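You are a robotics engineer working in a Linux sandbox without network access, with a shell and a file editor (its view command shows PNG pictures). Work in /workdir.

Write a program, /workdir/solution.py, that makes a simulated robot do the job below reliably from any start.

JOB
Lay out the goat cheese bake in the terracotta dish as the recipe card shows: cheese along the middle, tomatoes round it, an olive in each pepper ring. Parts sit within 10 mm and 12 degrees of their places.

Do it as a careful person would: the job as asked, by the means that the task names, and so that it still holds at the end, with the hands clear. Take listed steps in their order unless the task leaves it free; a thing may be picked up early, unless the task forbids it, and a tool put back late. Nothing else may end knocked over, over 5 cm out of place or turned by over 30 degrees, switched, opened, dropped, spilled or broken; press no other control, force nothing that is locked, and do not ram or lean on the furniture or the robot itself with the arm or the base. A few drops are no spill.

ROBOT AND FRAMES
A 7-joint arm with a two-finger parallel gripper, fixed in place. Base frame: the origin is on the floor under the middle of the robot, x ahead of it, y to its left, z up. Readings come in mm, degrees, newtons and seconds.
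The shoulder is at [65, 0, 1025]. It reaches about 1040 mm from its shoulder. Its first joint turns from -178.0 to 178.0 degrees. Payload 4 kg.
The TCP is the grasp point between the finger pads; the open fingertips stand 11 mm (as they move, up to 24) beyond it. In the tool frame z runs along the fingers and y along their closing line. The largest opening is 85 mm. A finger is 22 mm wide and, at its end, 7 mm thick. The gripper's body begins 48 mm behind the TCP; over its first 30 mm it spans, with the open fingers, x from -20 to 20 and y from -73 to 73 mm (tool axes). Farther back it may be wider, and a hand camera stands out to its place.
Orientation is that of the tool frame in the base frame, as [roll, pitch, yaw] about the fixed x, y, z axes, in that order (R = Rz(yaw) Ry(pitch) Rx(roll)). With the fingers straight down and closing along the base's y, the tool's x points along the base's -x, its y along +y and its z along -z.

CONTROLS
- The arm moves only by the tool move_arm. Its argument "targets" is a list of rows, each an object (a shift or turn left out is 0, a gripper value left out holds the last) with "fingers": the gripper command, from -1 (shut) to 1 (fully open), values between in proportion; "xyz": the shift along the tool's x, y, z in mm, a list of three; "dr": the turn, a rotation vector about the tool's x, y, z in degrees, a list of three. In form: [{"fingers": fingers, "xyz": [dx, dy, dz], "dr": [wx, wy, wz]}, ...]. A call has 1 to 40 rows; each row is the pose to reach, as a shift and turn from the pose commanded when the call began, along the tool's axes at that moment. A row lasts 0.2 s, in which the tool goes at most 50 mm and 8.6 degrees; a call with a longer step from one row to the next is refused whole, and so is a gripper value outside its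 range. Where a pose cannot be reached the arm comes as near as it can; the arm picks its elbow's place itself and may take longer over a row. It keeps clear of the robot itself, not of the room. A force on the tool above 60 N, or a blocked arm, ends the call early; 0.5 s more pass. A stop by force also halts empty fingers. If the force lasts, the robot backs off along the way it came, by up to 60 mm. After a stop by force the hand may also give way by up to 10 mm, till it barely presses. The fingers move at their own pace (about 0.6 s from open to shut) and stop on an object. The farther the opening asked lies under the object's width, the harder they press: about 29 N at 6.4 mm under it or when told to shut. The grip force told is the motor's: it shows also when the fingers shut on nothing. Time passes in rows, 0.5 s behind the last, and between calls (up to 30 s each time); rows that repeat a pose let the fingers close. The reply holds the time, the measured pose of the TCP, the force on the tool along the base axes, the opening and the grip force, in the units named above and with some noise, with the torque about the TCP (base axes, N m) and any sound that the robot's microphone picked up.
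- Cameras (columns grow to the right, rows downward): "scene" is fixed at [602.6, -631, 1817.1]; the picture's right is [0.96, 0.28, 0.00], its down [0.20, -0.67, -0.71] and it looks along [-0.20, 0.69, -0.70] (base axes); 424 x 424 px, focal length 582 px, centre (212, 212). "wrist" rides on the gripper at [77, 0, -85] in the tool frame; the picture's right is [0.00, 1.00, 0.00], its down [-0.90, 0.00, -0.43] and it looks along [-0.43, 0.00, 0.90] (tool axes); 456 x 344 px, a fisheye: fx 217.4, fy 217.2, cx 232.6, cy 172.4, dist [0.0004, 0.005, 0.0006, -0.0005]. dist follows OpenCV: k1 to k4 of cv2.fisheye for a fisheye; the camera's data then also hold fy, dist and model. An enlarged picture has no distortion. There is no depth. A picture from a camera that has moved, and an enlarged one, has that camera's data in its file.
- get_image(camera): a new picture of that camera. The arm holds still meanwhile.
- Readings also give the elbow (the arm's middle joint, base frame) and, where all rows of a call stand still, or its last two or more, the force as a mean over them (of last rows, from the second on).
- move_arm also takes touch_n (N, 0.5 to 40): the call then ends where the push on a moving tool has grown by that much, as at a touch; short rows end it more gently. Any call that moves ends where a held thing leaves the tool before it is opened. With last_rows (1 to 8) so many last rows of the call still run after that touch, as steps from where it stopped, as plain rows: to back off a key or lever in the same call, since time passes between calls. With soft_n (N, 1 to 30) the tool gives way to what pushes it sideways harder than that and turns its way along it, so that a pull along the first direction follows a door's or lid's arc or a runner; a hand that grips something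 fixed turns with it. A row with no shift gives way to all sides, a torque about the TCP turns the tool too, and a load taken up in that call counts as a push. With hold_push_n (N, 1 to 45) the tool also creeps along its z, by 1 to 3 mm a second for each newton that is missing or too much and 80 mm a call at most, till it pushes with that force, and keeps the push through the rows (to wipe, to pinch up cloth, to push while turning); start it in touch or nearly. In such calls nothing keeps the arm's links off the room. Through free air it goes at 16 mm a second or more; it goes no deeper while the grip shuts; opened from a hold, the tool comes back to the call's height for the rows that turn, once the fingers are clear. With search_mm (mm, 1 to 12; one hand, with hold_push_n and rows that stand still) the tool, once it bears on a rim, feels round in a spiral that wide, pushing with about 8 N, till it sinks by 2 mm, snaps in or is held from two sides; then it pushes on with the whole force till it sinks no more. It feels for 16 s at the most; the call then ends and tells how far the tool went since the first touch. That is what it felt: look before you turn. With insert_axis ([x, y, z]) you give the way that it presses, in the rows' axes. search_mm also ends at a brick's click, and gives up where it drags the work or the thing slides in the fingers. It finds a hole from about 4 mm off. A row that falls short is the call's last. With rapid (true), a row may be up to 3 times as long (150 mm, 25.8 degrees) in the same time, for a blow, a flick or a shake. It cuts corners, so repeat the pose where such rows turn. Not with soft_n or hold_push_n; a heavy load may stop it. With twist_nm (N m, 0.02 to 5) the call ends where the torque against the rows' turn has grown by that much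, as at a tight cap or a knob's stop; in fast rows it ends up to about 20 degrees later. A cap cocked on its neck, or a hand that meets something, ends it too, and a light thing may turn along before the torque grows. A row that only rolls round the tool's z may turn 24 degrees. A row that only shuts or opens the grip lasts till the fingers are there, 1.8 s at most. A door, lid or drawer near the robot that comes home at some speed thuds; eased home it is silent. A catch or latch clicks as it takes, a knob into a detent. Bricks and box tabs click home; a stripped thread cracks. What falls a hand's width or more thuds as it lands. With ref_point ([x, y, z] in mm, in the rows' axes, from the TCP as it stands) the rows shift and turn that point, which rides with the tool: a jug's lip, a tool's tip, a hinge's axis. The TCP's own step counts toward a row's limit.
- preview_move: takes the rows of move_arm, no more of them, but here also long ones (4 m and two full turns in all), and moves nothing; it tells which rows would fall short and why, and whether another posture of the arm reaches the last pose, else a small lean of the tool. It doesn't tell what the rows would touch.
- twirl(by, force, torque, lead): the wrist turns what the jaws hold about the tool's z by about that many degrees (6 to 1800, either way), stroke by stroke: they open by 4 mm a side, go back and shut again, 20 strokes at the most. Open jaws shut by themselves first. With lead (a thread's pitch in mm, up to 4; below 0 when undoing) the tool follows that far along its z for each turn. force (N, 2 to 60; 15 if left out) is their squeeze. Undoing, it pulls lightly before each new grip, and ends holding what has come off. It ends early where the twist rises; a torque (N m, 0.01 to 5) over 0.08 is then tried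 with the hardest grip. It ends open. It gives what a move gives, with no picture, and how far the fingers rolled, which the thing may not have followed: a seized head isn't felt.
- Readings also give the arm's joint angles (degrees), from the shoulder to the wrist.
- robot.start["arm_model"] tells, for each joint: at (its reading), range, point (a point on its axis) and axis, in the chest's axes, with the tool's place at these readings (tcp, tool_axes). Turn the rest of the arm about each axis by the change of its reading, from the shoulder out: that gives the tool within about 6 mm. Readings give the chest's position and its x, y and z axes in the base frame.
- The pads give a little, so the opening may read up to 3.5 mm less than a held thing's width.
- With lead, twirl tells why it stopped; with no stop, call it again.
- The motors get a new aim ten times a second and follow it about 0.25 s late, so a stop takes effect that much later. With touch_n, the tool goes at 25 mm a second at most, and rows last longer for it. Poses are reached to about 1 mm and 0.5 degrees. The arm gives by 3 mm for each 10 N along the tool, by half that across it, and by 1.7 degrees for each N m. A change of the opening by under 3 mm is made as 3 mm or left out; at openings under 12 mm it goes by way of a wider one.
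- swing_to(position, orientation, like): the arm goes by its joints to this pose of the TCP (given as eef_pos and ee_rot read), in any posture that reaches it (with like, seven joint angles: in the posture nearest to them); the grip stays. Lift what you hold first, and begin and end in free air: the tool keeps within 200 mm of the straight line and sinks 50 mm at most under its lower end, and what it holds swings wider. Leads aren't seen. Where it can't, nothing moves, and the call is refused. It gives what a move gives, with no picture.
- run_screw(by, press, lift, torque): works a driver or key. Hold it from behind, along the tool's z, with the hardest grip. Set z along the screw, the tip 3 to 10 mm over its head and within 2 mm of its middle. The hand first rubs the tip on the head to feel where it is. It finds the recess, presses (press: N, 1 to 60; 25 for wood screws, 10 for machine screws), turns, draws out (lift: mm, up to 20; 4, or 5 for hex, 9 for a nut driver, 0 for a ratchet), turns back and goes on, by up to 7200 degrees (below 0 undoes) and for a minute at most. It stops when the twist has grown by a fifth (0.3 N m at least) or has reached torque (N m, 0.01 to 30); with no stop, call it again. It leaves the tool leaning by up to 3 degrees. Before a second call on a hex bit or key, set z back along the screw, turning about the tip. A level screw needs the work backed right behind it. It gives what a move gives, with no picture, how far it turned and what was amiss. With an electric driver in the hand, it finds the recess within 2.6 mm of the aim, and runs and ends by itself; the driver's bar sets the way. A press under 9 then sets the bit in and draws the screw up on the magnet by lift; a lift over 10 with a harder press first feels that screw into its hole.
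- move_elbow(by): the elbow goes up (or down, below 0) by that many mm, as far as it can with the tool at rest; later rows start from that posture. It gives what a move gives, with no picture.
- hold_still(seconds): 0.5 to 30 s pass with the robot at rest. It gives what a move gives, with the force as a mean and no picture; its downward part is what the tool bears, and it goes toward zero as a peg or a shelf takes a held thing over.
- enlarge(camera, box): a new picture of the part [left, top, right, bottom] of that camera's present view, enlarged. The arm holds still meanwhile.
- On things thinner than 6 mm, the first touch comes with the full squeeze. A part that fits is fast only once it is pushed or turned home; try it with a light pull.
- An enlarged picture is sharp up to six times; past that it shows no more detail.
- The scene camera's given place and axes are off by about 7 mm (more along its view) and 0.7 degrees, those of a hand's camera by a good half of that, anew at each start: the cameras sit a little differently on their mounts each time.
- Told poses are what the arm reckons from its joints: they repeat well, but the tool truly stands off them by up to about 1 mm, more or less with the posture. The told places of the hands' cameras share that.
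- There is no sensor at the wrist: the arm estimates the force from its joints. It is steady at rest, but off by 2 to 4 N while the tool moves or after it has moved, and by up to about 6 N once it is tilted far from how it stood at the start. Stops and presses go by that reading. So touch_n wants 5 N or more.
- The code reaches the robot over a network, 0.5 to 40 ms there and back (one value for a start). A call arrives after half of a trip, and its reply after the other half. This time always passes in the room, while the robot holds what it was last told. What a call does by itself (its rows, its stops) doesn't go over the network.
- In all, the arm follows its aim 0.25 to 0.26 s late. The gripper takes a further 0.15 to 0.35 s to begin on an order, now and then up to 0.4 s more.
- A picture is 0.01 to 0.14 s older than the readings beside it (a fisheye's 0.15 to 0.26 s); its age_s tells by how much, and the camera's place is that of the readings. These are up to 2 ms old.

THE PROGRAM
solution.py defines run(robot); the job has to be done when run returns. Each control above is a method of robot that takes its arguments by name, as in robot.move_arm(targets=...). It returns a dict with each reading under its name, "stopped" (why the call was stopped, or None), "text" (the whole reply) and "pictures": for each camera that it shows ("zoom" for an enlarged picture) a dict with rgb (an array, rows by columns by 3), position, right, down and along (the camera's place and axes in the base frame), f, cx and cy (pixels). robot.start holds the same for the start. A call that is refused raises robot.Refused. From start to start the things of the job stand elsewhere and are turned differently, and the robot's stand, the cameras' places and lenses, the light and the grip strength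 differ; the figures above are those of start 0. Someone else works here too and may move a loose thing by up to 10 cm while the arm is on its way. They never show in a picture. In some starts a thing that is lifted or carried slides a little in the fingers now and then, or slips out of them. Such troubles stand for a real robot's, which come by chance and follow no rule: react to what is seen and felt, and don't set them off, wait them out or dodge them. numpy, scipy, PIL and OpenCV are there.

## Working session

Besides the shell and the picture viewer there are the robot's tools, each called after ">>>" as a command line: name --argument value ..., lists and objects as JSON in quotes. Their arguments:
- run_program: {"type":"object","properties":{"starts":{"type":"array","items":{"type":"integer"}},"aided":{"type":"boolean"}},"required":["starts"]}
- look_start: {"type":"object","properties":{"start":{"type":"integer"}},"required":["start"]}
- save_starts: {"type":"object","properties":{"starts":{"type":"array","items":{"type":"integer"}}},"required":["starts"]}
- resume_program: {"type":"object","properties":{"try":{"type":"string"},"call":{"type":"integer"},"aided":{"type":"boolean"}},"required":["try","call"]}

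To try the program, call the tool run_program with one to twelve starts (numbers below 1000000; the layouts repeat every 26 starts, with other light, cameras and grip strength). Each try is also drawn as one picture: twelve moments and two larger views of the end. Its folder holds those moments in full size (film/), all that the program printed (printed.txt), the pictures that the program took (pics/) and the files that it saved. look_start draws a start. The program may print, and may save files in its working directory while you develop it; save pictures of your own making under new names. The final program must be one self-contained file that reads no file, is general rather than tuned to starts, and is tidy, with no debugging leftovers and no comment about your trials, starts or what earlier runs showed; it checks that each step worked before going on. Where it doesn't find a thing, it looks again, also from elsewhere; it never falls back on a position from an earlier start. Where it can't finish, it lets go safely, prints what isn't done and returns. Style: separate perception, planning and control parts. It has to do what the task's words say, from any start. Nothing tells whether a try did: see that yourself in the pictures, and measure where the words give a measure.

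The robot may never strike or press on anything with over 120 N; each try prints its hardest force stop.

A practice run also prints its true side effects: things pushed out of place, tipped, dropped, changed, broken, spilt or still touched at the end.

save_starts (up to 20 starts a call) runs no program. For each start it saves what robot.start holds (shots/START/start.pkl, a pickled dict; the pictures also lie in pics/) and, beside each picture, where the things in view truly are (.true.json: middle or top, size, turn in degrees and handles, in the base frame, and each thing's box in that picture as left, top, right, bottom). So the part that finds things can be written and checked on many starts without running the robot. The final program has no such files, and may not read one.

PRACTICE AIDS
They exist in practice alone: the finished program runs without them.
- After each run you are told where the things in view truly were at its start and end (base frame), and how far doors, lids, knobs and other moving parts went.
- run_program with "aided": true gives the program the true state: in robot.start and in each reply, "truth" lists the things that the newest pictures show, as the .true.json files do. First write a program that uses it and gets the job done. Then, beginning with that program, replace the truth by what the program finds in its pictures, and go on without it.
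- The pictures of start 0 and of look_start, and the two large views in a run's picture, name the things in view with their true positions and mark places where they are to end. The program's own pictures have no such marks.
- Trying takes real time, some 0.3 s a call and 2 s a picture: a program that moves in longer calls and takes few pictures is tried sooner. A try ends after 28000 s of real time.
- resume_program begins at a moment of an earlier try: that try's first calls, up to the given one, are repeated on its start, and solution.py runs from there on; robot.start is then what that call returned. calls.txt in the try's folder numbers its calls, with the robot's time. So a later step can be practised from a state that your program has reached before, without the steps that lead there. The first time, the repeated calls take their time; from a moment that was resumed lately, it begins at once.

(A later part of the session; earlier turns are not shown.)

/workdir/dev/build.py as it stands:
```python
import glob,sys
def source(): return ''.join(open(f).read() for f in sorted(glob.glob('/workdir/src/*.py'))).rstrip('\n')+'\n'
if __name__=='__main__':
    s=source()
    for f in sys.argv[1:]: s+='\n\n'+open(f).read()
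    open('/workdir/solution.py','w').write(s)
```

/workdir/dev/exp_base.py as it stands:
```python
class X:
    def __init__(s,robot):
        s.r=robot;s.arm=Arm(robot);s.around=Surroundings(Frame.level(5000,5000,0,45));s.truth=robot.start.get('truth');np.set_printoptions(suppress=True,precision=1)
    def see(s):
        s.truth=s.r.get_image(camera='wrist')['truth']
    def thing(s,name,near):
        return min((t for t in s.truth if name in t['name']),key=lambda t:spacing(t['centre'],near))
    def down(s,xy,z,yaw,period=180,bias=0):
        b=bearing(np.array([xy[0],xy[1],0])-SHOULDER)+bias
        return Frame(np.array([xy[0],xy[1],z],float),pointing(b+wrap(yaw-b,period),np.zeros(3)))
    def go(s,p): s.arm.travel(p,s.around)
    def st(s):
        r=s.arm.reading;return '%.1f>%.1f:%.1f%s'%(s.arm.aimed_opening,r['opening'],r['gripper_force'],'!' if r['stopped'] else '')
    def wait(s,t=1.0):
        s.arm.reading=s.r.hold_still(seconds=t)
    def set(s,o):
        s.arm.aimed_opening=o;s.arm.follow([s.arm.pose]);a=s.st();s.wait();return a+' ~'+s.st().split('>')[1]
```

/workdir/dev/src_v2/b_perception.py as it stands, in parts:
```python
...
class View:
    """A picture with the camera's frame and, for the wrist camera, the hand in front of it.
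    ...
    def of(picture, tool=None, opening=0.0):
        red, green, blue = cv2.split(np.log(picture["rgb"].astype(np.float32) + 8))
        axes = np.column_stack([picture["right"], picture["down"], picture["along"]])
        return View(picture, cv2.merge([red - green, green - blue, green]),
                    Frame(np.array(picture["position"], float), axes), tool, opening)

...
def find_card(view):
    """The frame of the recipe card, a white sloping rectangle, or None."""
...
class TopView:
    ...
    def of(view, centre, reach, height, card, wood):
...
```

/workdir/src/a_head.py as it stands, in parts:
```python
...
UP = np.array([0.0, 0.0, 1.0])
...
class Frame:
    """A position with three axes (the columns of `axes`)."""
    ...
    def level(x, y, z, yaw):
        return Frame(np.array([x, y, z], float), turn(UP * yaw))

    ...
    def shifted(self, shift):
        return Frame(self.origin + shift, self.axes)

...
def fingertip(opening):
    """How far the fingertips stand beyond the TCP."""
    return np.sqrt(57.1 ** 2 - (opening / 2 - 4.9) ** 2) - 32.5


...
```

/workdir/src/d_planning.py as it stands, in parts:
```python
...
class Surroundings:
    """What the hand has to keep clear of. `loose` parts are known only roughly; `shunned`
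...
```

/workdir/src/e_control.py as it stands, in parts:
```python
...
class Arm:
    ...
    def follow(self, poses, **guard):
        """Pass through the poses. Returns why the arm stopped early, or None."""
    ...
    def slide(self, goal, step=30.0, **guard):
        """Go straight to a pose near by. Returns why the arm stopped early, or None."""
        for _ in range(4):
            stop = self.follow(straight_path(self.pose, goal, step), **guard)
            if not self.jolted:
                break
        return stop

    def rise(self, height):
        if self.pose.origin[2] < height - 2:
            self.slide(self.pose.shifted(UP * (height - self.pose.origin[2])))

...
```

```bash
cd /workdir; ls runs | tr '\n' ' '; for d in runs/018* runs/019* runs/020* runs/021* runs/022*; do echo "== $d"; head -c 3500 $d/trace.txt 2>/dev/null | cut -c1-260; done
```

```text
002_start1 004_start3 005_start3 006_start3 007_start1 007_start12 008_start12 008_start18 008_start19 008_start9 009_start10 009_start14 009_start17 009_start20 009_start22 009_start25 009_start4 009_start5 010_start0 011_start0 012_start0 013_start0 013_start1 013_start15 013_start18 013_start3 013_start7 014_start0 014_start15 014_start7 015_start15 016_start15 017_start15 018_start15 019_start0 019_start15 019_start18 020_start15 021_start15 022_start15 022_start7 023_start15 023_start26 023_start27 023_start28 023_start29 023_start30 023_start31 023_start32 023_start33 023_start34 024_start15 024_start26 024_start28 025_start0 025_start1 025_start15 025_start18 025_start2 025_start20 025_start3 025_start7 026_start1 027_start1 028_start1 029_start1 030_start1 030_start10 030_start11 030_start12 030_start13 030_start14 030_start16 030_start4 030_start5 030_start6 030_start8 030_start9 031_start12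 032_start12 033_start0 033_start2 033_start7 034_start12 034_start17 034_start19 034_start21 034_start22 034_start23 035_start17 == runs/018_start15
0 2.5 16 0 0 1.9s 36.5:0.1! | 0.7s 36.5:0.0 | 0.7s 36.5:0.0 | 0.8s 36.5:0.1 | 0.6s 36.5:0.1
1 3.3 16 0 0 1.3s 36.9:6.8 | 0.7s 36.9:6.0 | 0.7s 36.9:6.4 | 0.7s 36.9:6.5 | 0.7s 36.9:6.3
1 3.3 16 0 1 2.0s 34.8:1.5 | 0.5s 38.8:0.0! | 0.7s 35.5:1.5 | 0.7s 35.5:1.1 | 0.7s 35.5:1.1
1 3.3 16 0 2 1.3s 35.5:0.9 | 0.7s 35.5:0.6 | 0.7s 35.5:1.0 | 0.7s 35.5:0.5 | 0.7s 35.5:1.0
1 3.3 16 0 3 1.1s 35.9:0.7 | 0.7s 35.9:0.6 | 0.7s 35.9:0.7 | 0.7s 35.9:0.3 | 0.7s 35.9:0.5
2 4.2 16 0 0 1.1s 35.9:14.1 | 1.2s 36.5:6.2 | 0.7s 36.5:6.3 | 0.7s 36.5:6.9 | 0.7s 36.5:6.0
2 4.2 16 0 1 0.9s 36.5:9.4 | 0.7s 36.5:9.3 | 0.7s 36.5:8.9 | 0.7s 36.5:9.4 | 0.7s 36.5:9.1
2 4.2 16 0 2 1.9s 36.9:6.6 | 0.7s 36.5:7.1 | 0.7s 36.5:6.9 | 0.7s 36.5:6.9 | 0.7s 36.5:7.3
2 4.2 16 0 3 1.3s 36.5:9.4 | 0.7s 36.5:9.1 | 0.7s 36.5:8.7 | 0.7s 36.5:9.1 | 0.7s 36.5:8.9
2 4.2 16 0 4 1.9s 35.9:6.0 | 0.9s 37.6:0.0! | 1.2s 35.1:0.9 | 0.7s 35.1:1.5 | 0.7s 35.1:0.8
3 4.2 16 2 0 1.2s 36.5:6.8 | 0.7s 36.5:7.2 | 0.7s 36.5:7.2 | 0.7s 36.5:6.7 | 0.7s 36.5:6.3
3 4.2 16 2 1 1.2s 35.5:13.2 | 1.3s 34.0:0.1! | 0.7s 34.0:0.3 | 0.7s 34.0:0.3 | 0.7s 34.0:0.7
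5 4.2 30 0 0 1.3s 36.9:6.6 | 0.7s 36.9:6.4 | 0.7s 36.9:6.2 | 0.7s 36.9:6.8 | 0.7s 36.9:6.1
5 4.2 30 0 1 1.2s 35.9:14.0 | 1.3s 36.5:8.9 | 1.3s 36.5:8.5 | 0.7s 36.5:8.4 | 0.7s 36.5:8.3
5 4.2 30 0 2 1.1s 35.9:10.7 | 1.3s 36.9:6.3 | 0.7s 36.9:6.5 | 0.7s 36.9:6.5 | 0.7s 36.9:6.7
5 4.2 30 0 3 2.5s 34.4:2.1! | 0.7s 34.4:2.0 | 0.7s 34.4:1.7 | 0.7s 34.4:2.2 | 0.7s 34.4:1.6
5 4.2 30 0 4 1.1s 34.4:1.1 | 0.7s 34.4:1.0 | 0.7s 34.4:1.4 | 0.7s 34.4:1.3 | 0.7s 34.4:1.0
5 4.2 30 0 5 1.1s 34.8:0.6 | 0.7s 34.8:0.8 | 0.7s 34.8:0.5 | 0.7s 34.8:1.1 | 0.7s 34.8:0.4
== runs/019_start0
free 15 1.2s 14.8:0.0 14.8:0.0 | 1.2s 14.4:0.0 14.4:0.0 | 1.6s 15.1:0.0 15.1:0.0 | 1.3s 15.1:0.1 15.1:0.0 | 1.2s 15.1:0.0 15.1:0.1 | 1.2s 14.8:0.1 14.8:0.1 | 1.2s 14.4:0.0 14.4:0.1 | 1.2s 14.4:0.2 14.4:0.0
free 50 1.2s 50.4:0.0 50.4:0.0 | 1.2s 50.4:0.0 50.4:0.0 | 1.2s 50.4:0.0 50.4:0.0 | 1.2s 50.4:0.1 50.4:0.1 | 1.3s 50.4:0.0 50.4:0.1 | 1.3s 50.4:0.0 50.4:0.1 | 1.2s 50.4:0.0 50.4:0.1 | 1.2s 50.4:0.1 50.4:0.0
free 0 1.2s 0.0:22.2 0.0:22.5 | 1.3s 0.0:21.2 0.0:21.1 | 1.2s 0.0:23.3 0.0:22.8 | 2.0s 0.0:23.7 0.0:23.7 | 1.2s 0.0:23.4 0.0:23.4 | 1.2s 0.0:23.2 0.0:23.3 | 1.4s 0.0:23.3 0.0:23.9 | 1.2s 0.0:23.3 0.0:23.7
0 0 1.1s 36.8:5.9 | 36.8:5.5 | 36.8:6.0 | 36.8:5.3
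0 1 1.7s 36.8:7.0 | 36.8:7.3 | 36.8:8.1 | 36.8:7.6
0 2 1.2s 36.8:7.2 | 36.8:7.4 | 0.6s 36.8:6.8 | 0.8s 36.8:7.5
0 3 1.1s 36.8:7.0 | 36.8:7.3 | 36.8:6.8 | 36.8:7.2
0 4 1.1s 36.8:7.0 | 36.8:7.9 | 36.8:7.5 | 36.8:7.7
0 5 1.1s 36.8:6.0 | 36.8:6.1 | 36.8:5.9 | 36.8:6.0
0 6 1.3s 36.8:7.3 | 36.8:6.7 | 36.8:6.9 | 36.8:7.0
0 7 1.1s 36.8:6.0 | 37.2:6.0 | 37.2:6.2 | 37.2:6.2
0 8 1.1s 36.8:7.6 | 36.8:7.2 | 36.8:7.3 | 36.8:7.7
0 9 1.1s 36.8:6.1 | 36.8:6.5 | 36.8:6.1 | 36.8:7.0
1 0 1.3s 36.4:6.8 | 36.8:6.9 | 0.8s 36.8:6.5 | 0.6s 36.8:7.0
1 1 1.3s 36.8:7.5 | 36.8:7.8 | 36.8:6.8 | 36.8:6.8
1 2 1.3s 36.8:6.8 | 36.8:6.8 | 36.8:6.6 | 36.8:7.2
1 3 1.8s 36.8:6.4 | 0.8s 36.8:7.3 | 0.6s 36.8:6.2 | 0.8s 36.8:6.7
1 4 1.1s 36.8:5.9 | 36.8:5.9 | 36.8:6.1 | 36.8:5.9
1 5 1.1s 36.8:5.3 | 36.8:6.0 | 36.8:5.6 | 36.8:5.4
1 6 1.1s 36.8:5.7 | 36.8:5.8 | 36.8:5.7 | 36.8:5.6
1 7 1.3s 36.8:5.7 | 36.8:5.6 | 36.8:5.3 | 36.8:5.2
1 8 1.1s 36.8:5.5 | 36.8:5.9 | 36.8:5.3 | 36.8:6.0
1 9 1.2s 36.8:6.9 | 0.6s 36.8:7.0 | 36.8:6.6 | 0.8s 36.8:6.9
2 0 1.3s 47.5:7.1 | 47.5:7.1 | 47.5:7.6 | 47.5:7.5
2 1 1.1s 47.5:7.0 | 47.5:6.4 | 47.5:5.8 | 47.5:6.2
2 2 1.1s 47.5:6.2 | 47.5:5.7 | 47.5:6.2 | 47.5:5.8
2 3 1.1s 47.5:6.1 | 47.5:5.6 | 47.5:5.8 | 47.5:5.6
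2 4 1.1s 47.5:5.6 | 47.5:5.8 | 47.5:5.9 | 47.5:5.3
2 5 1.1s 47.5:5.6 | 47.5:5.6 | 47.5:5.7 | 47.5:5.9
2 6 1.1s 47.5:5.7 | 47.5:6.1 | 47.5:4.8 | 47.5:5.6
2 7 1.1s 47.5:5.4 | 0.8s 47.5:5.8 | 0.6s 47.5:5.8 | 47.5:5.9
2 8 1.1s 47.5:5.9 | 47.5:5.0 | 47.5:5.7 | 47.5:5.9
2 9 0.9s 47.5:5.2 | 47.5:5.5 | 47.5:5.7 | 47.5:5.3
== runs/019_start15
free 15 1.4s 15.2:0.1 15.2:0.0 | 1.2s 14.8:0.1 14.8:0.1 | 1.2s 14.8:0.1 14.8:0.0 | 1.4s 15.2:0.0 15.2:0.2 | 1.3s 14.4:0.1 14.4:0.0 | 1.2s 14.8:0.0 14.8:0.1 | 1.2s 14.4:0.1 14.4:0.0 | 1.2s 15.6:0.0 15.6:0.1
free 50 1.2s 50.4:0.1 50.4:0.0 | 1.2s 50.4:0.0 50.4:0.1 | 1.2s 50.4:0.1 50.4:0.2 | 1.2s 50.4:0.2 50.4:0.0 | 1.2s 50.4:0.1 50.4:0.0 | 1.2s 50.4:0.1 50.4:0.1 | 1.2s 50.4:0.0 50.4:0.1 | 1.2s 50.4:0.1 50.4:0.0
free 0 1.4s 34.0:2.5 0.0:30.4 | 1.2s 0.0:30.6 0.0:30.3 | 1.8s 0.0:30.5 0.0:30.7 | 1.2s 0.0:27.3 0.0:27.9 | 1.5s 0.0:10.2 0.0:29.8 | 1.2s 0.0:28.2 0.0:28.4 | 1.2s 0.0:30.7 0.0:30.5 | 1.2s 0.0:28.0 0.0:27.6
0 0 1.1s 36.5:5.5 | 36.5:5.7 | 36.5:5.7 | 36.5:5.8
0 1 1.1s 35.9:13.3 | 1.2s 36.5:8.3 | 36.5:8.8 | 36.5:8.6
0 2 2.4s 35.1:5.3! | 35.1:5.6 | 35.1:5.0 | 35.1:5.0
0 3 1.3s 35.1:5.1 | 35.1:5.4 | 35.1:5.0 | 35.1:4.8
0 4 1.3s 35.1:5.6 | 35.1:5.5 | 0.6s 35.1:6.2 | 0.8s 35.1:5.8
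0 5 1.1s 35.1:5.6 | 35.1:5.4 | 35.1:5.7 | 35.1:5.3
0 6 1.3s 35.1:5.6 | 35.1:5.0 | 35.1:5.2 | 35.1:4.5
0 7 1.9s 37.2:0.0! | 34.8:0.7 | 34.8:0.7 | 34.8:0.8
1 0 2.3s 36.5:0.1! | 34.8:0.3 | 34.8:0.4 | 34.8:0.2
2 0 1.3s 47.7:9.0 | 47.7:9.2 | 47.7:9.3 | 47.7:9.0
2 1 1.3s 47.7:9.2 | 47.7:8.1 | 47.7:8.6 | 47.7:8.4
2 2 1.3s 47.7:8.7 | 47.7:9.4 | 47.7:9.5 | 47.7:9.3
2 3 1.4s 47.7:8.8 | 0.6s 47.7:8.7 | 0.8s 47.7:8.7 | 47.7:9.1
2 4 1.1s 47.7:9.0 | 47.7:9.2 | 47.7:8.8 | 47.7:8.2
2 5 1.3s 47.7:9.0 | 47.7:8.5 | 47.7:9.2 | 47.7:8.9
2 6 1.3s 47.7:9.2 | 47.7:8.4 | 47.7:8.9 | 47.7:8.9
2 7 1.3s 47.7:8.8 | 47.7:8.5 | 47.7:8.1 | 47.7:8.2
2 8 1.3s 47.7:9.0 | 47.7:8.7 | 47.7:9.1 | 47.7:8.2
2 9 1.3s 47.7:9.0 | 47.7:9.0 | 47.7:8.5 | 47.7:9.0
== runs/019_start18
free 15 1.3s 14.7:0.1 14.7:0.1 | 1.2s 14.7:0.0 14.7:0.0 | 1.4s 15.0:0.2 15.0:0.1 | 1.2s 14.7:0.1 14.7:0.2 | 1.2s 14.7:0.0 14.7:0.1 | 1.4s 15.0:0.0 15.0:0.0 | 1.5s 14.7:0.1 14.7:0.0 | 1.2s 14.7:0.1 14.7:0.2
free 50 1.2s 49.7:0.1 49.7:0.1 | 1.2s 50.4:0.0 50.4:0.1 | 1.2s 50.4:0.1 50.4:0.0 | 1.2s 50.4:0.0 50.4:0.0 | 1.3s 50.4:0.1 50.4:0.1 | 1.2s 50.4:0.0 50.4:0.0 | 1.2s 50.4:0.0 50.4:0.1 | 1.3s 50.4:0.1 50.4:0.0
free 0 1.2s 0.0:20.1 0.0:19.8 | 1.2s 0.0:20.0 0.0:20.3 | 1.4s 0.0:20.4 0.0:20.4 | 1.2s 0.0:19.9 0.0:20.2 | 2.0s 0.0:20.3 0.0:20.7 | 1.2s 0.0:20.6 0.0:20.3 | 1.4s 0.0:4.1 0.0:19.2 | 1.3s 0.0:20.0 0.0:21.0
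0 0 1.8s 36.8:6.2 | 36.8:6.0 | 36.8:7.2 | 36.8:6.8
0 1 1.3s 36.8:6.5 | 36.8:6.0 | 36.8:6.7 | 36.8:6.6
0 2 1.1s 36.8:5.8 | 36.8:6.2 | 36.8:5.9 | 36.8:5.6
0 3 1.1s 36.8:6.5 | 36.8:6.5 | 0.8s 36.8:6.5 | 36.8:6.2
0 4 1.6s 36.8:5.9 | 36.8:6.2 | 0.8s 36.8:6.2 | 36.8:6.3
0 5 1.1s 36.8:6.5 | 36.8:6.1 | 36.8:6.1 | 36.8:6.1
0 6 1.6s 36.8:6.6 | 36.8:6.3 | 36.8:6.5 | 36.8:6.4
0 7 1.1s 36.8:6.2 | 36.8:5.8 | 36.8:6.1 | 36.8:6.2
0 8 1.1s 36.8:6.9 | 36.8:6.8 | 36.8:5.6 | 0.8s 36.8:6.0
0 9 1.1s 36.8:6.1 | 36.8:5.5 | 36.8:6.4 | 36.8:6.3
1 0 1.1s 36.4:5.9 | 36.4:6.3 | 36.4:6.0 | 36.4:5.8
1 1 1.3s 36.8:5.4 | 36.8:5.6 | 0.8s 36.8:6.0 | 36.8:5.3
1 2 1.1s 36.8:6.4 | 36.8:6.6 | 36.8:6.1 | 36.8:6.3
1 3 1.1s 36.8:6.0 | 0.8s 36.8:5.1 | 36.8:5.9 | 36.8:6.1
1 4 1.3s 36.8:6.1 | 36.8:6.0 | 36.8:6.1 | 36.8:6.0
1 5 1.6s 36.8:6.4 | 36.8:6.7 | 36.8:6.0 | 36.8:6.0
1 6 1.1s 36.4:5.5 | 36.4:5.7 | 36.4:6.2 | 36.4:5.5
1 7 1.3s 36.8:7.3 | 36.8:7.1 | 0.8s 36.8:7.9 | 36.8:7.5
1 8 1.1s 36.4:6.8 | 36.8:6.5 | 36.8:6.3 | 36.8:7.2
1 9 1.7s 36.8:6.2 | 36.8:6.1 | 36.8:6.1 | 36.8:6.4
2 0 1.1s 47.6:5.6 | 47.6:5.2 | 47.6:5.3 | 47.6:6.1
2 1 1.1s 47.6:5.4 | 47.6:4.8 | 47.6:5.2 | 47.6:4.5
2 2 1.1s 47.6:6.7 | 0.8s 47.6:6.5 | 47.6:6.9 | 47.6:6.1
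2 3 1.1s 47.6:4.9 | 47.6:5.3 | 47.6:5.0 | 47.6:5.0
2 4 1.2s 47.6:5.2 | 47.6:5.3 | 47.6:5.3 | 47.6:4.8
2 5 1.1s 47.6:6.3 | 47.6:7.1 | 47.6:6.3 | 47.6:6.8
2 6 1.1s 47.6:4.8 | 47.6:4.9 | 47.6:5.2 | 47.6:5.3
2 7 1.1s 47.6:4.6 | 0.8s 47.6:5.1 | 47.6:4.5 | 47.6:4.6
2 8 1.1s 47.6:4.9 | 47.6:4.3 | 47.6:4.8 | 47.6:4.7
2 9 1.2s 47.6:6.4 | 47.6:6.7 | 47.6:7.2 | 47.6:6.3
== runs/020_start15
0 0 38.0 1.1s 38.4:0.8 | 38.4:0.3 | 38.4:0.0
0 1 38.0 1.1s 38.4:0.1 | 38.4:0.3 | 38.4:0.7
0 2 37.5 1.1s 38.0:1.9 | 38.0:1.0 | 38.0:1.0
0 3 37.5 1.1s 38.0:0.6 | 38.0:0.8 | 38.0:1.1
0 4 37.0 1.1s 37.6:1.1 | 38.0:1.6 | 38.0:1.5
0 5 37.0 1.9s 37.2:0.0! | 0.6s 37.2:0.0 | 0.8s 37.2:0.0
0 6 36.5 1.2s 35.9:0.2 | 35.9:0.1 | 35.9:0.0
1 0 36.8 1.8s 39.1:0.2! | 1.2s 36.5:0.3 | 36.5:0.4
2 0 35.1 1.3s 38.4:0.1 | 1.2s 33.2:0.1 | 0.5s 34.8:0.2! | 35.1:0.1
3 0 34.4 1.5s 38.0:1.2 | 1.7s 36.9:6.2 | 36.9:6.2 | 36.9:6.5
3 1 34.4 1.5s 38.0:0.3 | 1.8s 36.5:6.0 | 36.5:6.5 | 36.5:6.4
3 2 34.4 1.5s 38.0:0.4 | 1.8s 33.2:29.8 | 0.5s 36.9:0.1! | 1.2s 34.8:2.1
3 3 34.4 1.5s 37.6:0.1 | 1.2s 35.1:1.7 | 35.1:1.8 | 35.1:1.6
3 4 34.4 1.6s 38.0:0.1 | 1.2s 35.1:1.3 | 35.1:1.2 | 35.1:0.9
5 0 37.0 Fz3 z0.9 | 37.6:2.0 | 37.6:1.9 | 37.6:1.4
5 1 36.75 Fz3 z1.5 | 37.6:2.1 | 37.6:2.3 | 37.6:2.3
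5 2 36.5 Fz4 z2.9 | 37.2:2.0 | 37.2:2.0 | 37.2:2.1
5 3 36.25 Fz3 z2.1 | 37.2:2.1 | 37.6:1.2 | 37.6:1.4
5 4 36.0 Fz4 z2.4 | 37.2:2.0 | 37.2:2.4 | 37.2:2.2
5 5 35.75 Fz6 z4.2 | 36.9:2.5 | 36.9:2.0 | 0.8s 36.9:1.9
5 6 35.5 Fz8 z4.9 | 36.5:2.3 | 36.5:2.1 | 36.5:2.8
5 7 35.25 Fz6 z5.2 | 35.9:2.6 | 35.9:2.7 | 35.9:2.8
5 8 35.0 Fz-0 z-0.1 | 36.9:4.9 | 36.9:5.0 | 36.9:5.5
5 9 34.75 Fz8 z5.4 | 34.8:0.5! | 34.8:1.3 | 34.8:1.3
5 10 34.5 Fz0 z0.7 | 35.1:0.4 | 35.1:1.0 | 35.1:1.1
5 11 34.25 Fz3 z1.6 | 0.8s 34.8:1.9 | 34.8:1.5 | 34.8:1.7
5 12 34.0 Fz2 z1.0 | 34.8:1.1 | 34.8:1.1 | 34.8:0.9
5 13 33.75 Fz2 z2.0 | 34.4:1.7 | 34.4:1.9 | 34.4:2.6
== runs/021_start15
0 0 33.7 2.0s 35.9:9.1 | 35.9:9.4 | 35.9:9.7
0 1 33.7 1.7s 35.9:8.5 | 35.9:8.4 | 35.9:8.9
0 2 33.7 1.9s 35.9:8.4 | 35.9:8.6 | 35.9:9.2
0 3 33.7 1.1s 35.5:13.9 | 1.2s 35.9:8.3 | 35.9:8.8
0 4 33.7 1.1s 35.5:13.6 | 1.2s 35.9:8.6 | 35.9:8.4
0 5 33.7 1.8s 35.9:8.3 | 35.9:7.9 | 35.9:8.7
0 6 33.7 1.5s 35.5:9.6 | 35.9:9.1 | 35.9:9.5
0 7 33.7 1.3s 35.5:9.1 | 35.5:9.6 | 35.5:9.2
0 8 33.7 1.1s 35.5:9.5 | 35.5:9.8 | 35.5:9.3
0 9 33.7 1.3s 35.5:8.7 | 35.9:9.4 | 35.9:9.0
0 10 33.7 1.8s 35.9:8.2 | 35.9:7.8 | 35.9:8.5
0 11 33.7 1.9s 35.5:8.9 | 35.5:8.3 | 35.5:8.0
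1 0 33.1 1.6s 35.9:13.0 | 35.9:13.3 | 35.9:13.5
1 1 33.1 1.8s 35.9:11.9 | 35.9:11.9 | 35.9:12.2
1 2 33.1 1.1s 35.5:16.5 | 1.2s 35.9:10.8 | 35.9:11.6
1 3 33.1 2.1s 35.9:10.6 | 35.9:10.7 | 35.9:10.8
1 4 33.1 1.1s 35.9:13.8 | 1.2s 35.9:11.7 | 35.9:11.9
1 5 33.1 1.9s 35.9:13.4 | 35.9:12.9 | 35.9:12.9
1 6 33.1 1.1s 35.9:10.2 | 35.9:10.4 | 35.9:10.2
1 7 33.1 1.1s 35.5:17.3 | 1.2s 35.9:10.0 | 35.9:10.6
1 8 33.1 1.8s 35.9:9.9 | 35.9:9.6 | 0.6s 35.9:10.1
1 9 33.1 1.7s 35.9:10.5 | 35.9:10.7 | 35.9:9.7
1 10 33.1 1.8s 35.9:11.9 | 35.9:12.2 | 35.9:11.9
1 11 33.1 1.6s 35.9:10.2 | 35.9:10.2 | 35.9:10.1
2 0 32.5 1.8s 35.1:10.6 | 35.1:11.2 | 35.1:10.6
2 1 32.5 1.8s 35.5:10.8 | 35.5:11.1 | 35.5:11.0
2 2 32.5 1.9s 35.1:9.2 | 35.1:9.7 | 35.1:9.5
2 3 32.5 1.1s 35.1:9.8 | 35.1:9.9 | 35.1:9.9
2 4 32.5 2.1s 35.1:10.0 | 35.1:10.2 | 35.1:9.8
2 5 32.5 1.8s 35.1:10.2 | 35.1:10.0 | 0.8s 35.1:10.5
2 6 32.5 1.9s 35.1:10.2 | 35.1:10.1 | 35.1:10.1
2 7 32.5 1.1s 35.1:10.5 | 35.1:10.5 | 35.1:10.0
2 8 32.5 1.1s 35.1:10.1 | 35.1:9.4 | 35.1:9.9
2 9 32.5 1.1s 35.1:10.4 | 35.1:9.9 | 35.1:10.0
2 10 32.5 1.6s 35.1:9.8 | 35.1:10.1 | 35.1:10.6
2 11 32.5 1.7s 35.1:9.9 | 35.1:10.7 | 35.1:10.2
3 0 31.7 1.6s 34.8:14.5 | 34.8:14.7 | 34.8:15.2
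3 1 31.7 1.1s 34.0:15.6 | 1.2s 34.4:10.1 | 34.4:9.6
3 2 31.7 1.8s 34.4:10.2 | 34.4:10.2 | 34.4:10.1
3 3 31.7 1.7s 34.4:9.7 | 34.4:10.2 | 0.8s 34.4:9.4
3 4 31.7 1.8s 34.4:10.4 | 34.4:10.1 | 34.4:10.1
3 5 31.7 1.7s 34.4:10.5 | 34.4:10.9 | 34.4:9.7
3 6 31.7 1.7s 34.4:10.2 | 34.4:10.1 | 34.4:10.3
3 7 31.7 1.8s 34.4:10.0 | 34.4:9.8 | 34.4:10.1
3 8 31.7 1.8s 34.4:9.8 | 34.4:10.4 | 34.4:9.5
3 9 31.7 1.8s 34.4:10.0 | 34.4:9.8 | 34.4:10.1
3 10 31.7 1.8s 34.4:10.4 | 34.4:10.1 | 34.4:10.0
3 11 31.7 1.7s 34.0:10.5 | 34.0:9.7 | 34.0:9.4
5 0 30.8 2.0s 34.0:13.2 | 34.0:13.1 | 34.0:13.2
5 1 30.8 1.3s 34.0:14.3 | 34.0:13.7 | 34.0:13.6
5 2 30.8 1.9s 34.0:12.6 | 34.0:12.7 | 34.0:12.9
5 3 30.8 1.9s 34.0:12.1 | 34.0:12.2 | 34.0:11.6
5 4 30.8 1.9s 34.0:12.1 | 34.0:11.7 | 0.8s 34.0:13.1
5 5 30.8 1.5s 34.0:13.7 | 34.0:14.1 | 34.0:14.2
5 6 30.8 1.6s 34.0:13.4 | 34.0:13.2 | 34.0:13.5
5 7 30.8 1.1s 33.6:15.1 | 1.2s 34.0:12.2 | 34.0:12.7
5 8 30.8 2.0s 34.0:13.1 | 34.0:12.8 | 34.0:12.2
5 9 30.8 1.1s 33.6:13.9 | 33.6:13.2 | 33.6:13.3
5 10 30.8 1.9s 33.6:13.4 | 33.6:12.6 | 33.6:13.3
5 11 30.8 1.8s 33.6:13.0 | 33.6:13.0 | 33.6:13.2
== runs/022_start15
 olive 14 1.1 14.1:0.0 1.1 14.1:0.1 1.1 14.1:0.1 1.2 14.1:0.1 1.1 14.1:0.1 1.1 14.1:0.0 1.1 14.1:0.0 1.1 14.1:0.1 1.3 14.1:0.1 1.1 14.1:0.0 tighter 1.3 14.1:0.0 1.3 14.1:0.2 looser 1.3 14.1:0.0 1.3 14.1:0.0
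 olive 13.2 1.1 16.7:14.0 1.8 16.7:15.1 1.3 16.7:16.0 1.3 16.7:14.7 0.9 16.7:16.9 0.9 16.7:15.0 1.3 16.7:15.5 1.3 16.7:15.3 1.3 16.7:15.0 1.3 16.7:15.5 tighter 1.3 16.3:17.6 1.3 16.3:17.9 looser 1.8 16.7:10.9 1.3 16.7:11.2
r ring 36.8 1.1 39.1:10.0 1.3 39.1:9.9 1.7 39.1:10.3 1.1 39.1:9.9 1.1 39.1:10.1 1.8 39.1:10.1 1.1 39.1:10.4 1.3 39.1:10.3 1.8 39.1:10.5 1.1 39.1:9.9 tighter 1.2 38.8:13.6 1.3 38.8:13.9 looser 1.9 39.1:9.6 1.3 39.1:9.9
r ring 36 1.8 38.8:12.4 1.7 38.8:12.3 1.3 38.8:13.9 1.1 38.8:14.5 1.1 38.8:14.2 1.1 38.8:13.0 1.8 38.8:12.7 1.8 38.8:11.9 1.3 38.8:14.9 1.9 38.8:12.2 tighter 1.8 38.4:18.4 1.3 38.4:18.9 looser 1.3 39.1:10.6 1.3 39.1:10.0
r ring 35.2 1.8 38.8:15.8 1.6 38.4:16.7 1.7 38.4:17.0 1.8 38.4:17.4 1.8 38.4:17.0 1.1 38.4:16.9 1.1 38.4:17.4 1.1 38.4:16.6 1.1 38.4:17.5 1.3 38.4:17.3 tighter 1.3 38.4:21.1 1.3 38.4:21.1 looser 1.3 38.8:13.5 1.3 38.8:13.3
 round 44.6 1.3 47.7:12.6 1.1 47.7:10.9 1.3 47.7:12.7 1.3 47.7:10.3 1.1 47.7:12.1 1.2 47.7:10.3 1.1 47.7:12.1 1.1 47.7:11.0 1.1 47.7:12.6 1.1 47.7:10.8 tighter 1.5 47.7:17.7 1.3 47.7:17.5 looser 1.3 47.7:9.2 1.3 47.7:9.8
 round 43.8 1.1 47.7:17.4 1.1 47.7:15.5 1.1 47.7:14.9 1.1 47.7:14.3 1.3 47.7:14.2 1.1 47.7:14.7 1.2 47.7:14.1 1.1 47.7:14.7 1.5 47.7:14.1 1.1 47.7:14.0 tighter 1.3 47.1:21.1 1.3 47.1:21.4 looser 1.3 47.7:12.5 1.3 47.7:11.9
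tomato 58 [1.3 55.3:22.9 1.0 58.7:0.1! 0.6 58.7:0.0] 0.9 58.0:0.2 1.1 58.3:0.8 1.1 58.3:0.3 1.1 58.3:0.5 0.9 58.3:0.1 1.1 58.3:0.1 1.1 58.3:0.0 1.1 58.3:0.0 1.1 58.3:0.0 tighter 1.3 58.3:0.1 1.3 58.3:0.0 looser 1.3 58.3:0.1 1.3 58.3:0.1
tomato 57.3 [1.3 55.3:23.8 0.9 58.7:0.0! 1.2 54.3:18.7] 1.3 57.2:3.7 tighter 1.3 57.2:3.6 1.3 57.2:3.3 looser 1.3 57.2:3.7 1.3 57.2:4.0
tomato 56.6 [1.1 59.7:7.1 59.7:7.3 1.3 59.3:9.2] [1.3 53.6:20.0 56.8:0.0! 57.2:0.2] tighter 1.7 56.0:1.8 1.3 56.0:2.4 looser 1.8 58.3:0.1 1.3 58.3:0.0
tomato 55.5 1.8 58.3:12.5 1.8 58.7:10.3 [1.1 57.6:12.4 1.2 58.3:10.3 58.3:9.8] [1.3 55.3:32.4 1.0 56.0:0.1! 56.4:0.1] tighter 1.5 54.7:2.7 1.3 54.7:2.6 looser 1.4 57.2:0.1 1.2 57.2:0.0
== runs/022_start7
 olive 14 1.1 16.8:10.5 1.1 16.8:10.6 [1.1 17.2:8.4 16.8:7.9 16.8:8.2] 1.1 16.8:10.3 1.1 16.8:8.0 1.1 16.8:7.7 [1.1 17.2:7.6 16.8:7.6 16.8:7.8] 1.1 16.8:11.3 1.3 16.8:8.6 1.1 16.8:8.1 tighter 1.9 16.8:14.0 1.3 16.8:13.6 looser 1.3 17.2:6.4 1.3 17.2:6.7
 olive 13.2 1.1 13.1:0.7 1.1 13.6:0.4 1.1 13.6:0.0 1.3 13.6:0.5 [1.1 13.6:0.5 14.0:0.5 14.0:0.9] 1.1 13.1:0.7 1.3 13.1:0.5 1.2 13.1:1.1 1.1 13.1:0.9 1.1 13.6:1.0 tighter 1.7 12.0:0.5 1.3 12.0:0.7 looser 1.3 14.7:0.3 1.3 14.7:0.0
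r ring 36.8 1.1 39.1:8.0 1.1 39.1:7.7 0.9 39.1:7.7 1.1 39.1:7.5 1.1 39.1:7.3 1.1 39.1:8.3 1.1 39.1:7.7 0.9 39.1:7.8 1.1 39.1:7.5 1.1 39.1:8.1 tighter 1.7 38.9:12.8 1.3 38.9:12.9 looser 1.3 39.6:7.2 1.3 39.6:7.2
r ring 36 [1.1 38.9:11.3 39.1:11.2 39.1:11.6] 1.1 38.9:13.0 1.1 39.1:11.2 1.1 39.1:10.8 1.7 39.1:10.4 1.9 39.1:11.1 1.6 39.1:11.1 1.3 39.1:10.0 1.6 39.1:11.2 1.6 39.1:10.7 tighter 1.3 38.4:17.5 1.3 38.4:17.2 looser 1.3 39.1:10.5 1.3 39.1:10.5
r ring 35.2 1.1 35.6:0.1 1.1 35.6:0.1 1.1 35.6:0.1 1.1 35.6:0.1 1.1 35.6:0.1 1.1 35.6:0.0 1.3 35.6:0.0 1.3 35.6:0.0 1.1 35.6:0.0 1.1 35.6:0.1 tighter 1.4 35.6:0.0 1.3 35.6:0.1 looser 1.3 35.6:0.1 1.3 35.6:0.0
 round 44.6 1.1 47.6:8.7 1.1 47.6:11.0 1.1 47.6:8.5 1.1 47.6:10.4 1.1 47.6:11.0 1.1 47.6:10.4 1.1 47.6:8.5 1.6 47.6:10.8 1.2 47.6:11.3 1.1 47.6:10.4 tighter 1.3 47.6:15.1 1.3 47.6:15.2 looser 1.3 47.6:9.0 1.3 47.6:8.9
 round 43.8 1.1 47.6:15.0 1.3 47.6:14.9 1.1 47.6:13.3 1.1 47.6:15.5 1.2 47.6:12.2 1.1 47.6:15.4 1.1 47.6:12.3 1.1 47.6:15.2 1.1 47.6:12.1 1.1 47.6:14.9 tighter 1.3 47.1:19.2 1.3 47.1:19.8 looser 1.3 47.6:12.9 1.3 47.6:13.4
tomato 58 [1.4 58.9:11.0 66.7:3.0! 60.0:5.0] 1.1 60.5:4.1 [1.8 60.7:8.1! 1.4 60.7:7.7! 60.5:4.3] [1.1 59.1:12.1 0.9 60.7:8.4! 60.0:4.7] 1.1 60.5:4.5 [2.0 61.6:10.3! 1.3 58.9:0.2! 0.8 58.9:1.1] 1.1 58.9:0.8 1.1 58.4:1.5 tighter 1.3 58.4:1.4 1.3 58.4:1.5 looser 
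tomato 57.3 1.1 60.0:6.7 1.1 59.6:6.5 1.1 60.0:5.6 1.3 60.0:6.8 1.1 59.6:8.0 1.1 60.0:6.5 1.1 59.6:6.2 1.1 59.6:8.4 1.1 60.0:6.1 1.1 59.6:6.4 tighter 1.7 59.1:9.1 1.3 59.1:9.0 looser 1.3 59.1:9.2 1.3 59.1:9.0
tomato 56.6 1.1 59.6:6.5 1.1 59.6:7.1 1.1 59.6:7.5 1.2 59.6:7.6 1.1 59.6:8.3 1.1 59.6:7.5 1.1 59.6:7.8 1.1 59.6:7.5 1.3 59.6:7.7 1.1 59.6:7.3 tighter 1.5 58.9:9.8 1.3 58.9:9.9 looser 1.3 58.9:9.9 1.3 58.9:9.4
tomato 55.5 1.8 58.9:10.4 2.0 58.9:11.1 1.7 58.9:10.3 2.0 58.9:10.1 1.7 58.9:10.5 1.7 58.9:10.7 1.5 58.9:10.8 1.7 58.9:10.6 1.5 58.9:10.3 1.7 58.9:10.8 tighter 1.3 58.4:13.7 1.3 58.4:13.5 looser 1.3 59.1:8.3 1.3 59.1:7.9
```

```bash
cd /workdir; cat > dev/exp16.py <<'EOF'
def run(robot):
    x=X(robot);arm=x.arm;arm.rise(1075);rng=np.random.default_rng(1)
    card=find_card(View.of(robot.start['pictures']['scene']));x.around=Surroundings(card)
    T=robot.start['truth'];log=open('trace.txt','w')
    items=[t for t in T if 'tomato' in t['name']]
    def rows(ops,move=0):
        t0=arm.reading['clock'];arm.aimed_opening=ops[-1]
        arm.reading=r=robot.move_arm(targets=[{'fingers':o/42.5-1,'xyz':[move*(i%2==0),0,0]} for i,o in enumerate(ops)])
        return '%.1fs %.1f:%.1f%s'%(r['clock']-t0,r['opening'],r['gripper_force'],'!'*bool(r['stopped']))
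    S=[('33.1',lambda:rows([33.1]*3),33.1),('31.5',lambda:rows([31.5]*3),31.5),('30',lambda:rows([30]*3),30),
       ('pre',lambda:rows([42.5])[:0]+rows([32.5]*3),32.5),('mov',lambda:rows([32.5]*4,.6),32.5),('ramp',lambda:rows([47.5,44.5,41.5,38.5,35.5,32.5,32.5,32.5],.6),32.5)]
    for k,t in enumerate(items):
        w=38.5
        def at(t,low): return x.down(t['centre'],t['foot_top_z'][0]+low+fingertip(w),t['yaw'])
        arm.aimed_opening=w+16;x.go(at(t,9).shifted(UP*100))
        for _ in range(2):
            x.see();t=x.thing(t['name'],t['centre']);p=at(t,9);x.go(p.shifted(UP*60))
        arm.slide(p,8);name,close,aim=S[k];out=[]
        for n in range(14):
            arm.aimed_opening=w+16;arm.follow([at(t,(11,9)[n%2])@Frame.level(*rng.uniform(-1,1,2),0,rng.uniform(-1,1))])
            a=close();b=rows([aim]);out.append(a+' > '+b)
            if arm.reading['gripper_force']<3: out.append('BROKEN');break
        print(name,'|',' | '.join(out),file=log,flush=True)
        rows([w+16]*3);arm.slide(p.shifted(UP*100),20)
EOF
python3 dev/build.py dev/exp_base.py dev/exp16.py
```

```text
(no output)
```

>>> run_program --starts '[17,14,6,5]' --aided true

```text
start 17: the program crashed; ended at 257 s after 199 calls; force stops 0; side effects: bake tomato broken; bake tomato broken; bake tomato broken; picture: runs/036_start17/film.png
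truly, at the start (base frame, mm): terracotta dish middle [309.0, 413.0, 762.0], turned -46.0 degrees; plum tomato middle [-16.0, 611.0, 760.0], turned 49.0 degrees; plum tomato middle [49.0, 548.0, 760.0], turned 55.0 degrees; plum tomato middle [44.0, 672.0, 760.0], turned 52.0 degrees; plum tomato middle [108.0, 609.0, 760.0], turned 39.0 degrees; plum tomato middle [103.0, 733.0, 760.0], turned 41.0 degrees; plum tomato middle [167.0, 670.0, 760.0], turned 55.0 degrees; goat cheese round middle [518.0, -55.0, 756.0], turned -35.0 degrees; pepper ring middle [317.0, 178.0, 745.0], turned 112.0 degrees; black olive middle [570.0, -21.0, 748.0], turned -36.0 degrees; goat cheese round middle [569.0, 149.0, 762.0], turned 139.0 degrees; pepper ring middle [416.0, 22.0, 745.0], turned 14.0 degrees; black olive middle [539.0, 75.0, 760.0], turned 161.0 degrees; goat cheese round middle [226.0, 253.0, 750.0], turned 7.0 degrees; pepper ring middle [672.0, 1.0, 745.0], turned -123.0 degrees; black olive middle [583.0, 335.0, 748.0], turned -1.0 degrees
truly, at the end (base frame, mm): terracotta dish middle [309.0, 413.0, 762.0], turned -46.0 degrees; plum tomato middle [-15.0, 611.0, 760.0], turned 48.0 degrees; plum tomato middle [49.0, 548.0, 760.0], turned 54.0 degrees; plum tomato middle [43.0, 671.0, 760.0], turned 52.0 degrees; plum tomato middle [111.0, 612.0, 760.0], turned 39.0 degrees; plum tomato middle [103.0, 733.0, 760.0], turned 41.0 degrees; plum tomato middle [167.0, 670.0, 760.0], turned 55.0 degrees; goat cheese round middle [518.0, -55.0, 756.0], turned -35.0 degrees; pepper ring middle [317.0, 178.0, 745.0], turned 112.0 degrees; black olive middle [570.0, -21.0, 748.0], turned -36.0 degrees; goat cheese round middle [569.0, 149.0, 762.0], turned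 139.0 degrees; pepper ring middle [416.0, 22.0, 745.0], turned 14.0 degrees; black olive middle [539.0, 75.0, 760.0], turned 161.0 degrees; goat cheese round middle [226.0, 253.0, 750.0], turned 7.0 degrees; pepper ring middle [672.0, 1.0, 745.0], turned -123.0 degrees; black olive middle [583.0, 335.0, 748.0], turned -1.0 degrees
Traceback (most recent call last):
  File "solution.py", line 1719, in run
    arm.aimed_opening=w+16;x.go(at(t,9).shifted(UP*100))
                           ~~~~^^^^^^^^^^^^^^^^^^^^^^^^^
  File "solution.py", line 1696, in go
    def go(s,p): s.arm.travel(p,s.around)
                 ~~~~~~~~~~~~^^^^^^^^^^^^
  File "solution.py", line 1123, in travel
    raise Trouble("the arm did not get there")
<run_path>.Trouble: the arm did not get there

start 14: the program ran to its end; ended at 374 s after 289 calls; force stops 0; side effects: bake tomato broken; bake tomato broken; picture: runs/036_start14/film.png
truly, at the start (base frame, mm): terracotta dish middle [496.0, 82.0, 762.0], turned -89.0 degrees; plum tomato middle [363.0, 489.0, 760.0], turned 5.0 degrees; plum tomato middle [366.0, 399.0, 760.0], turned 12.0 degrees; plum tomato middle [447.0, 492.0, 760.0], turned 9.0 degrees; plum tomato middle [451.0, 402.0, 760.0], turned -4.0 degrees; plum tomato middle [532.0, 496.0, 760.0], turned -2.0 degrees; plum tomato middle [536.0, 406.0, 760.0], turned 11.0 degrees; goat cheese round middle [300.0, 38.0, 750.0], turned 136.0 degrees; pepper ring middle [294.0, -155.0, 751.0], turned 28.0 degrees; black olive middle [296.0, -316.0, 748.0], turned 26.0 degrees; goat cheese round middle [556.0, -382.0, 750.0], turned -95.0 degrees; pepper ring middle [440.0, -286.0, 757.0], turned 171.0 degrees; black olive middle [425.0, -172.0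, 760.0], turned 133.0 degrees; goat cheese round middle [564.0, -188.0, 762.0], turned -132.0 degrees; pepper ring middle [481.0, -407.0, 745.0], turned 98.0 degrees; black olive middle [322.0, -363.0, 748.0], turned -175.0 degrees
truly, at the end (base frame, mm): terracotta dish middle [496.0, 82.0, 762.0], turned -89.0 degrees; plum tomato middle [358.0, 489.0, 760.0], turned 4.0 degrees; plum tomato middle [365.0, 398.0, 760.0], turned 12.0 degrees; plum tomato middle [448.0, 492.0, 760.0], turned 9.0 degrees; plum tomato middle [450.0, 402.0, 760.0], turned -5.0 degrees; plum tomato middle [529.0, 496.0, 760.0], turned -2.0 degrees; plum tomato middle [532.0, 406.0, 760.0], turned 11.0 degrees; goat cheese round middle [300.0, 38.0, 750.0], turned 136.0 degrees; pepper ring middle [294.0, -155.0, 751.0], turned 28.0 degrees; black olive middle [296.0, -316.0, 748.0], turned 26.0 degrees; goat cheese round middle [556.0, -382.0, 750.0], turned -95.0 degrees; pepper ring middle [440.0, -286.0, 757.0], turned 171.0 degrees; black olive middle [425.0, -172.0, 760.0], turned 133.0 degrees; goat cheese round middle [564.0, -188.0, 762.0], turned -132.0 degrees; pepper ring middle [481.0, -407.0, 745.0], turned 98.0 degrees; black olive middle [322.0, -363.0, 748.0], turned -175.0 degrees

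start 6: the program crashed; ended at 293 s after 222 calls; force stops 0; side effects: bake tomato broken; picture: runs/036_start6/film.png
truly, at the start (base frame, mm): terracotta dish middle [443.0, 419.0, 762.0], turned 56.0 degrees; plum tomato middle [146.0, 624.0, 760.0], turned 45.0 degrees; plum tomato middle [206.0, 557.0, 760.0], turned 52.0 degrees; plum tomato middle [209.0, 681.0, 760.0], turned 49.0 degrees; plum tomato middle [269.0, 614.0, 760.0], turned 36.0 degrees; plum tomato middle [272.0, 738.0, 760.0], turned 38.0 degrees; plum tomato middle [332.0, 672.0, 760.0], turned 51.0 degrees; goat cheese round middle [442.0, 134.0, 750.0], turned 167.0 degrees; pepper ring middle [693.0, 397.0, 745.0], turned 88.0 degrees; black olive middle [704.0, 30.0, 760.0], turned 142.0 degrees; goat cheese round middle [798.0, 220.0, 750.0], turned 98.0 degrees; pepper ring middle [762.0, -19.0, 745.0], turned 167.0 degrees; black olive middle [506.0, 117.0, 760.0], turned -129.0 degrees; goat cheese round middle [654.0, 271.0, 762.0], turned 85.0 degrees; pepper ring middle [683.0, 156.0, 757.0], turned -147.0 degrees; black olive middle [540.0, 244.0, 748.0], turned -86.0 degrees
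truly, at the end (base frame, mm): terracotta dish middle [443.0, 419.0, 762.0], turned 56.0 degrees; plum tomato middle [144.0, 623.0, 760.0], turned 44.0 degrees; plum tomato middle [206.0, 558.0, 760.0], turned 52.0 degrees; plum tomato middle [207.0, 679.0, 760.0], turned 49.0 degrees; plum tomato middle [269.0, 615.0, 760.0], turned 36.0 degrees; plum tomato middle [272.0, 738.0, 760.0], turned 38.0 degrees; plum tomato middle [332.0, 672.0, 760.0], turned 51.0 degrees; goat cheese round middle [442.0, 134.0, 750.0], turned 167.0 degrees; pepper ring middle [693.0, 397.0, 745.0], turned 88.0 degrees; black olive middle [704.0, 30.0, 760.0], turned 142.0 degrees; goat cheese round middle [798.0, 220.0, 750.0], turned 98.0 degrees; pepper ring middle [762.0, -19.0, 745.0], turned 167.0 degrees; black olive middle [506.0, 117.0, 760.0], turned -129.0 degrees; goat cheese round middle [654.0, 271.0, 762.0], turned 85.0 degrees; pepper ring middle [683.0, 156.0, 757.0], turned -147.0 degrees; black olive middle [540.0, 244.0, 748.0], turned -86.0 degrees
Traceback (most recent call last):
  File "solution.py", line 1719, in run
    arm.aimed_opening=w+16;x.go(at(t,9).shifted(UP*100))
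                           ~~~~^^^^^^^^^^^^^^^^^^^^^^^^^
  File "solution.py", line 1696, in go
    def go(s,p): s.arm.travel(p,s.around)
                 ~~~~~~~~~~~~^^^^^^^^^^^^
  File "solution.py", line 1123, in travel
    raise Trouble("the arm did not get there")
<run_path>.Trouble: the arm did not get there

start 5: the program crashed; ended at 284 s after 225 calls; force stops 0; side effects: bake tomato broken; picture: runs/036_start5/film.png
truly, at the start (base frame, mm): terracotta dish middle [317.0, 329.0, 762.0], turned 149.0 degrees; plum tomato middle [48.0, 630.0, 760.0], turned 41.0 degrees; plum tomato middle [104.0, 559.0, 760.0], turned 48.0 degrees; plum tomato middle [115.0, 682.0, 760.0], turned 45.0 degrees; plum tomato middle [170.0, 612.0, 760.0], turned 32.0 degrees; plum tomato middle [181.0, 735.0, 760.0], turned 33.0 degrees; plum tomato middle [237.0, 664.0, 760.0], turned 47.0 degrees; goat cheese round middle [670.0, -44.0, 750.0], turned -177.0 degrees; pepper ring middle [777.0, 152.0, 745.0], turned 94.0 degrees; black olive middle [651.0, 225.0, 748.0], turned 89.0 degrees; goat cheese round middle [531.0, -82.0, 756.0], turned -160.0 degrees; pepper ring middle [428.0, 20.0, 745.0], turned 95.0 degrees; black olive middle [580.0, 76.0, 760.0], turned -23.0 degrees; goat cheese round middle [510.0, 92.0, 762.0], turned -180.0 degrees; pepper ring middle [651.0, 325.0, 745.0], turned 117.0 degrees; black olive middle [547.0, 38.0, 760.0], turned -27.0 degrees
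truly, at the end (base frame, mm): terracotta dish middle [317.0, 329.0, 762.0], turned 149.0 degrees; plum tomato middle [40.0, 628.0, 760.0], turned 44.0 degrees; plum tomato middle [101.0, 611.0, 760.0], turned 41.0 degrees; plum tomato middle [114.0, 682.0, 760.0], turned 45.0 degrees; plum tomato middle [170.0, 612.0, 760.0], turned 31.0 degrees; plum tomato middle [181.0, 735.0, 760.0], turned 33.0 degrees; plum tomato middle [237.0, 664.0, 760.0], turned 47.0 degrees; goat cheese round middle [670.0, -44.0, 750.0], turned -177.0 degrees; pepper ring middle [777.0, 152.0, 745.0], turned 94.0 degrees; black olive middle [651.0, 225.0, 748.0], turned 89.0 degrees; goat cheese round middle [531.0, -82.0, 756.0], turned -160.0 degrees; pepper ring middle [428.0, 20.0, 745.0], turned 95.0 degrees; black olive middle [580.0, 76.0, 760.0], turned -23.0 degrees; goat cheese round middle [510.0, 92.0, 762.0], turned -180.0 degrees; pepper ring middle [651.0, 325.0, 745.0], turned 117.0 degrees; black olive middle [547.0, 38.0, 760.0], turned -27.0 degrees
Traceback (most recent call last):
  File "solution.py", line 1719, in run
    arm.aimed_opening=w+16;x.go(at(t,9).shifted(UP*100))
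                           ~~~~^^^^^^^^^^^^^^^^^^^^^^^^^
  File "solution.py", line 1696, in go
    def go(s,p): s.arm.travel(p,s.around)
                 ~~~~~~~~~~~~^^^^^^^^^^^^
  File "solution.py", line 1123, in travel
    raise Trouble("the arm did not get there")
<run_path>.Trouble: the arm did not get there
```

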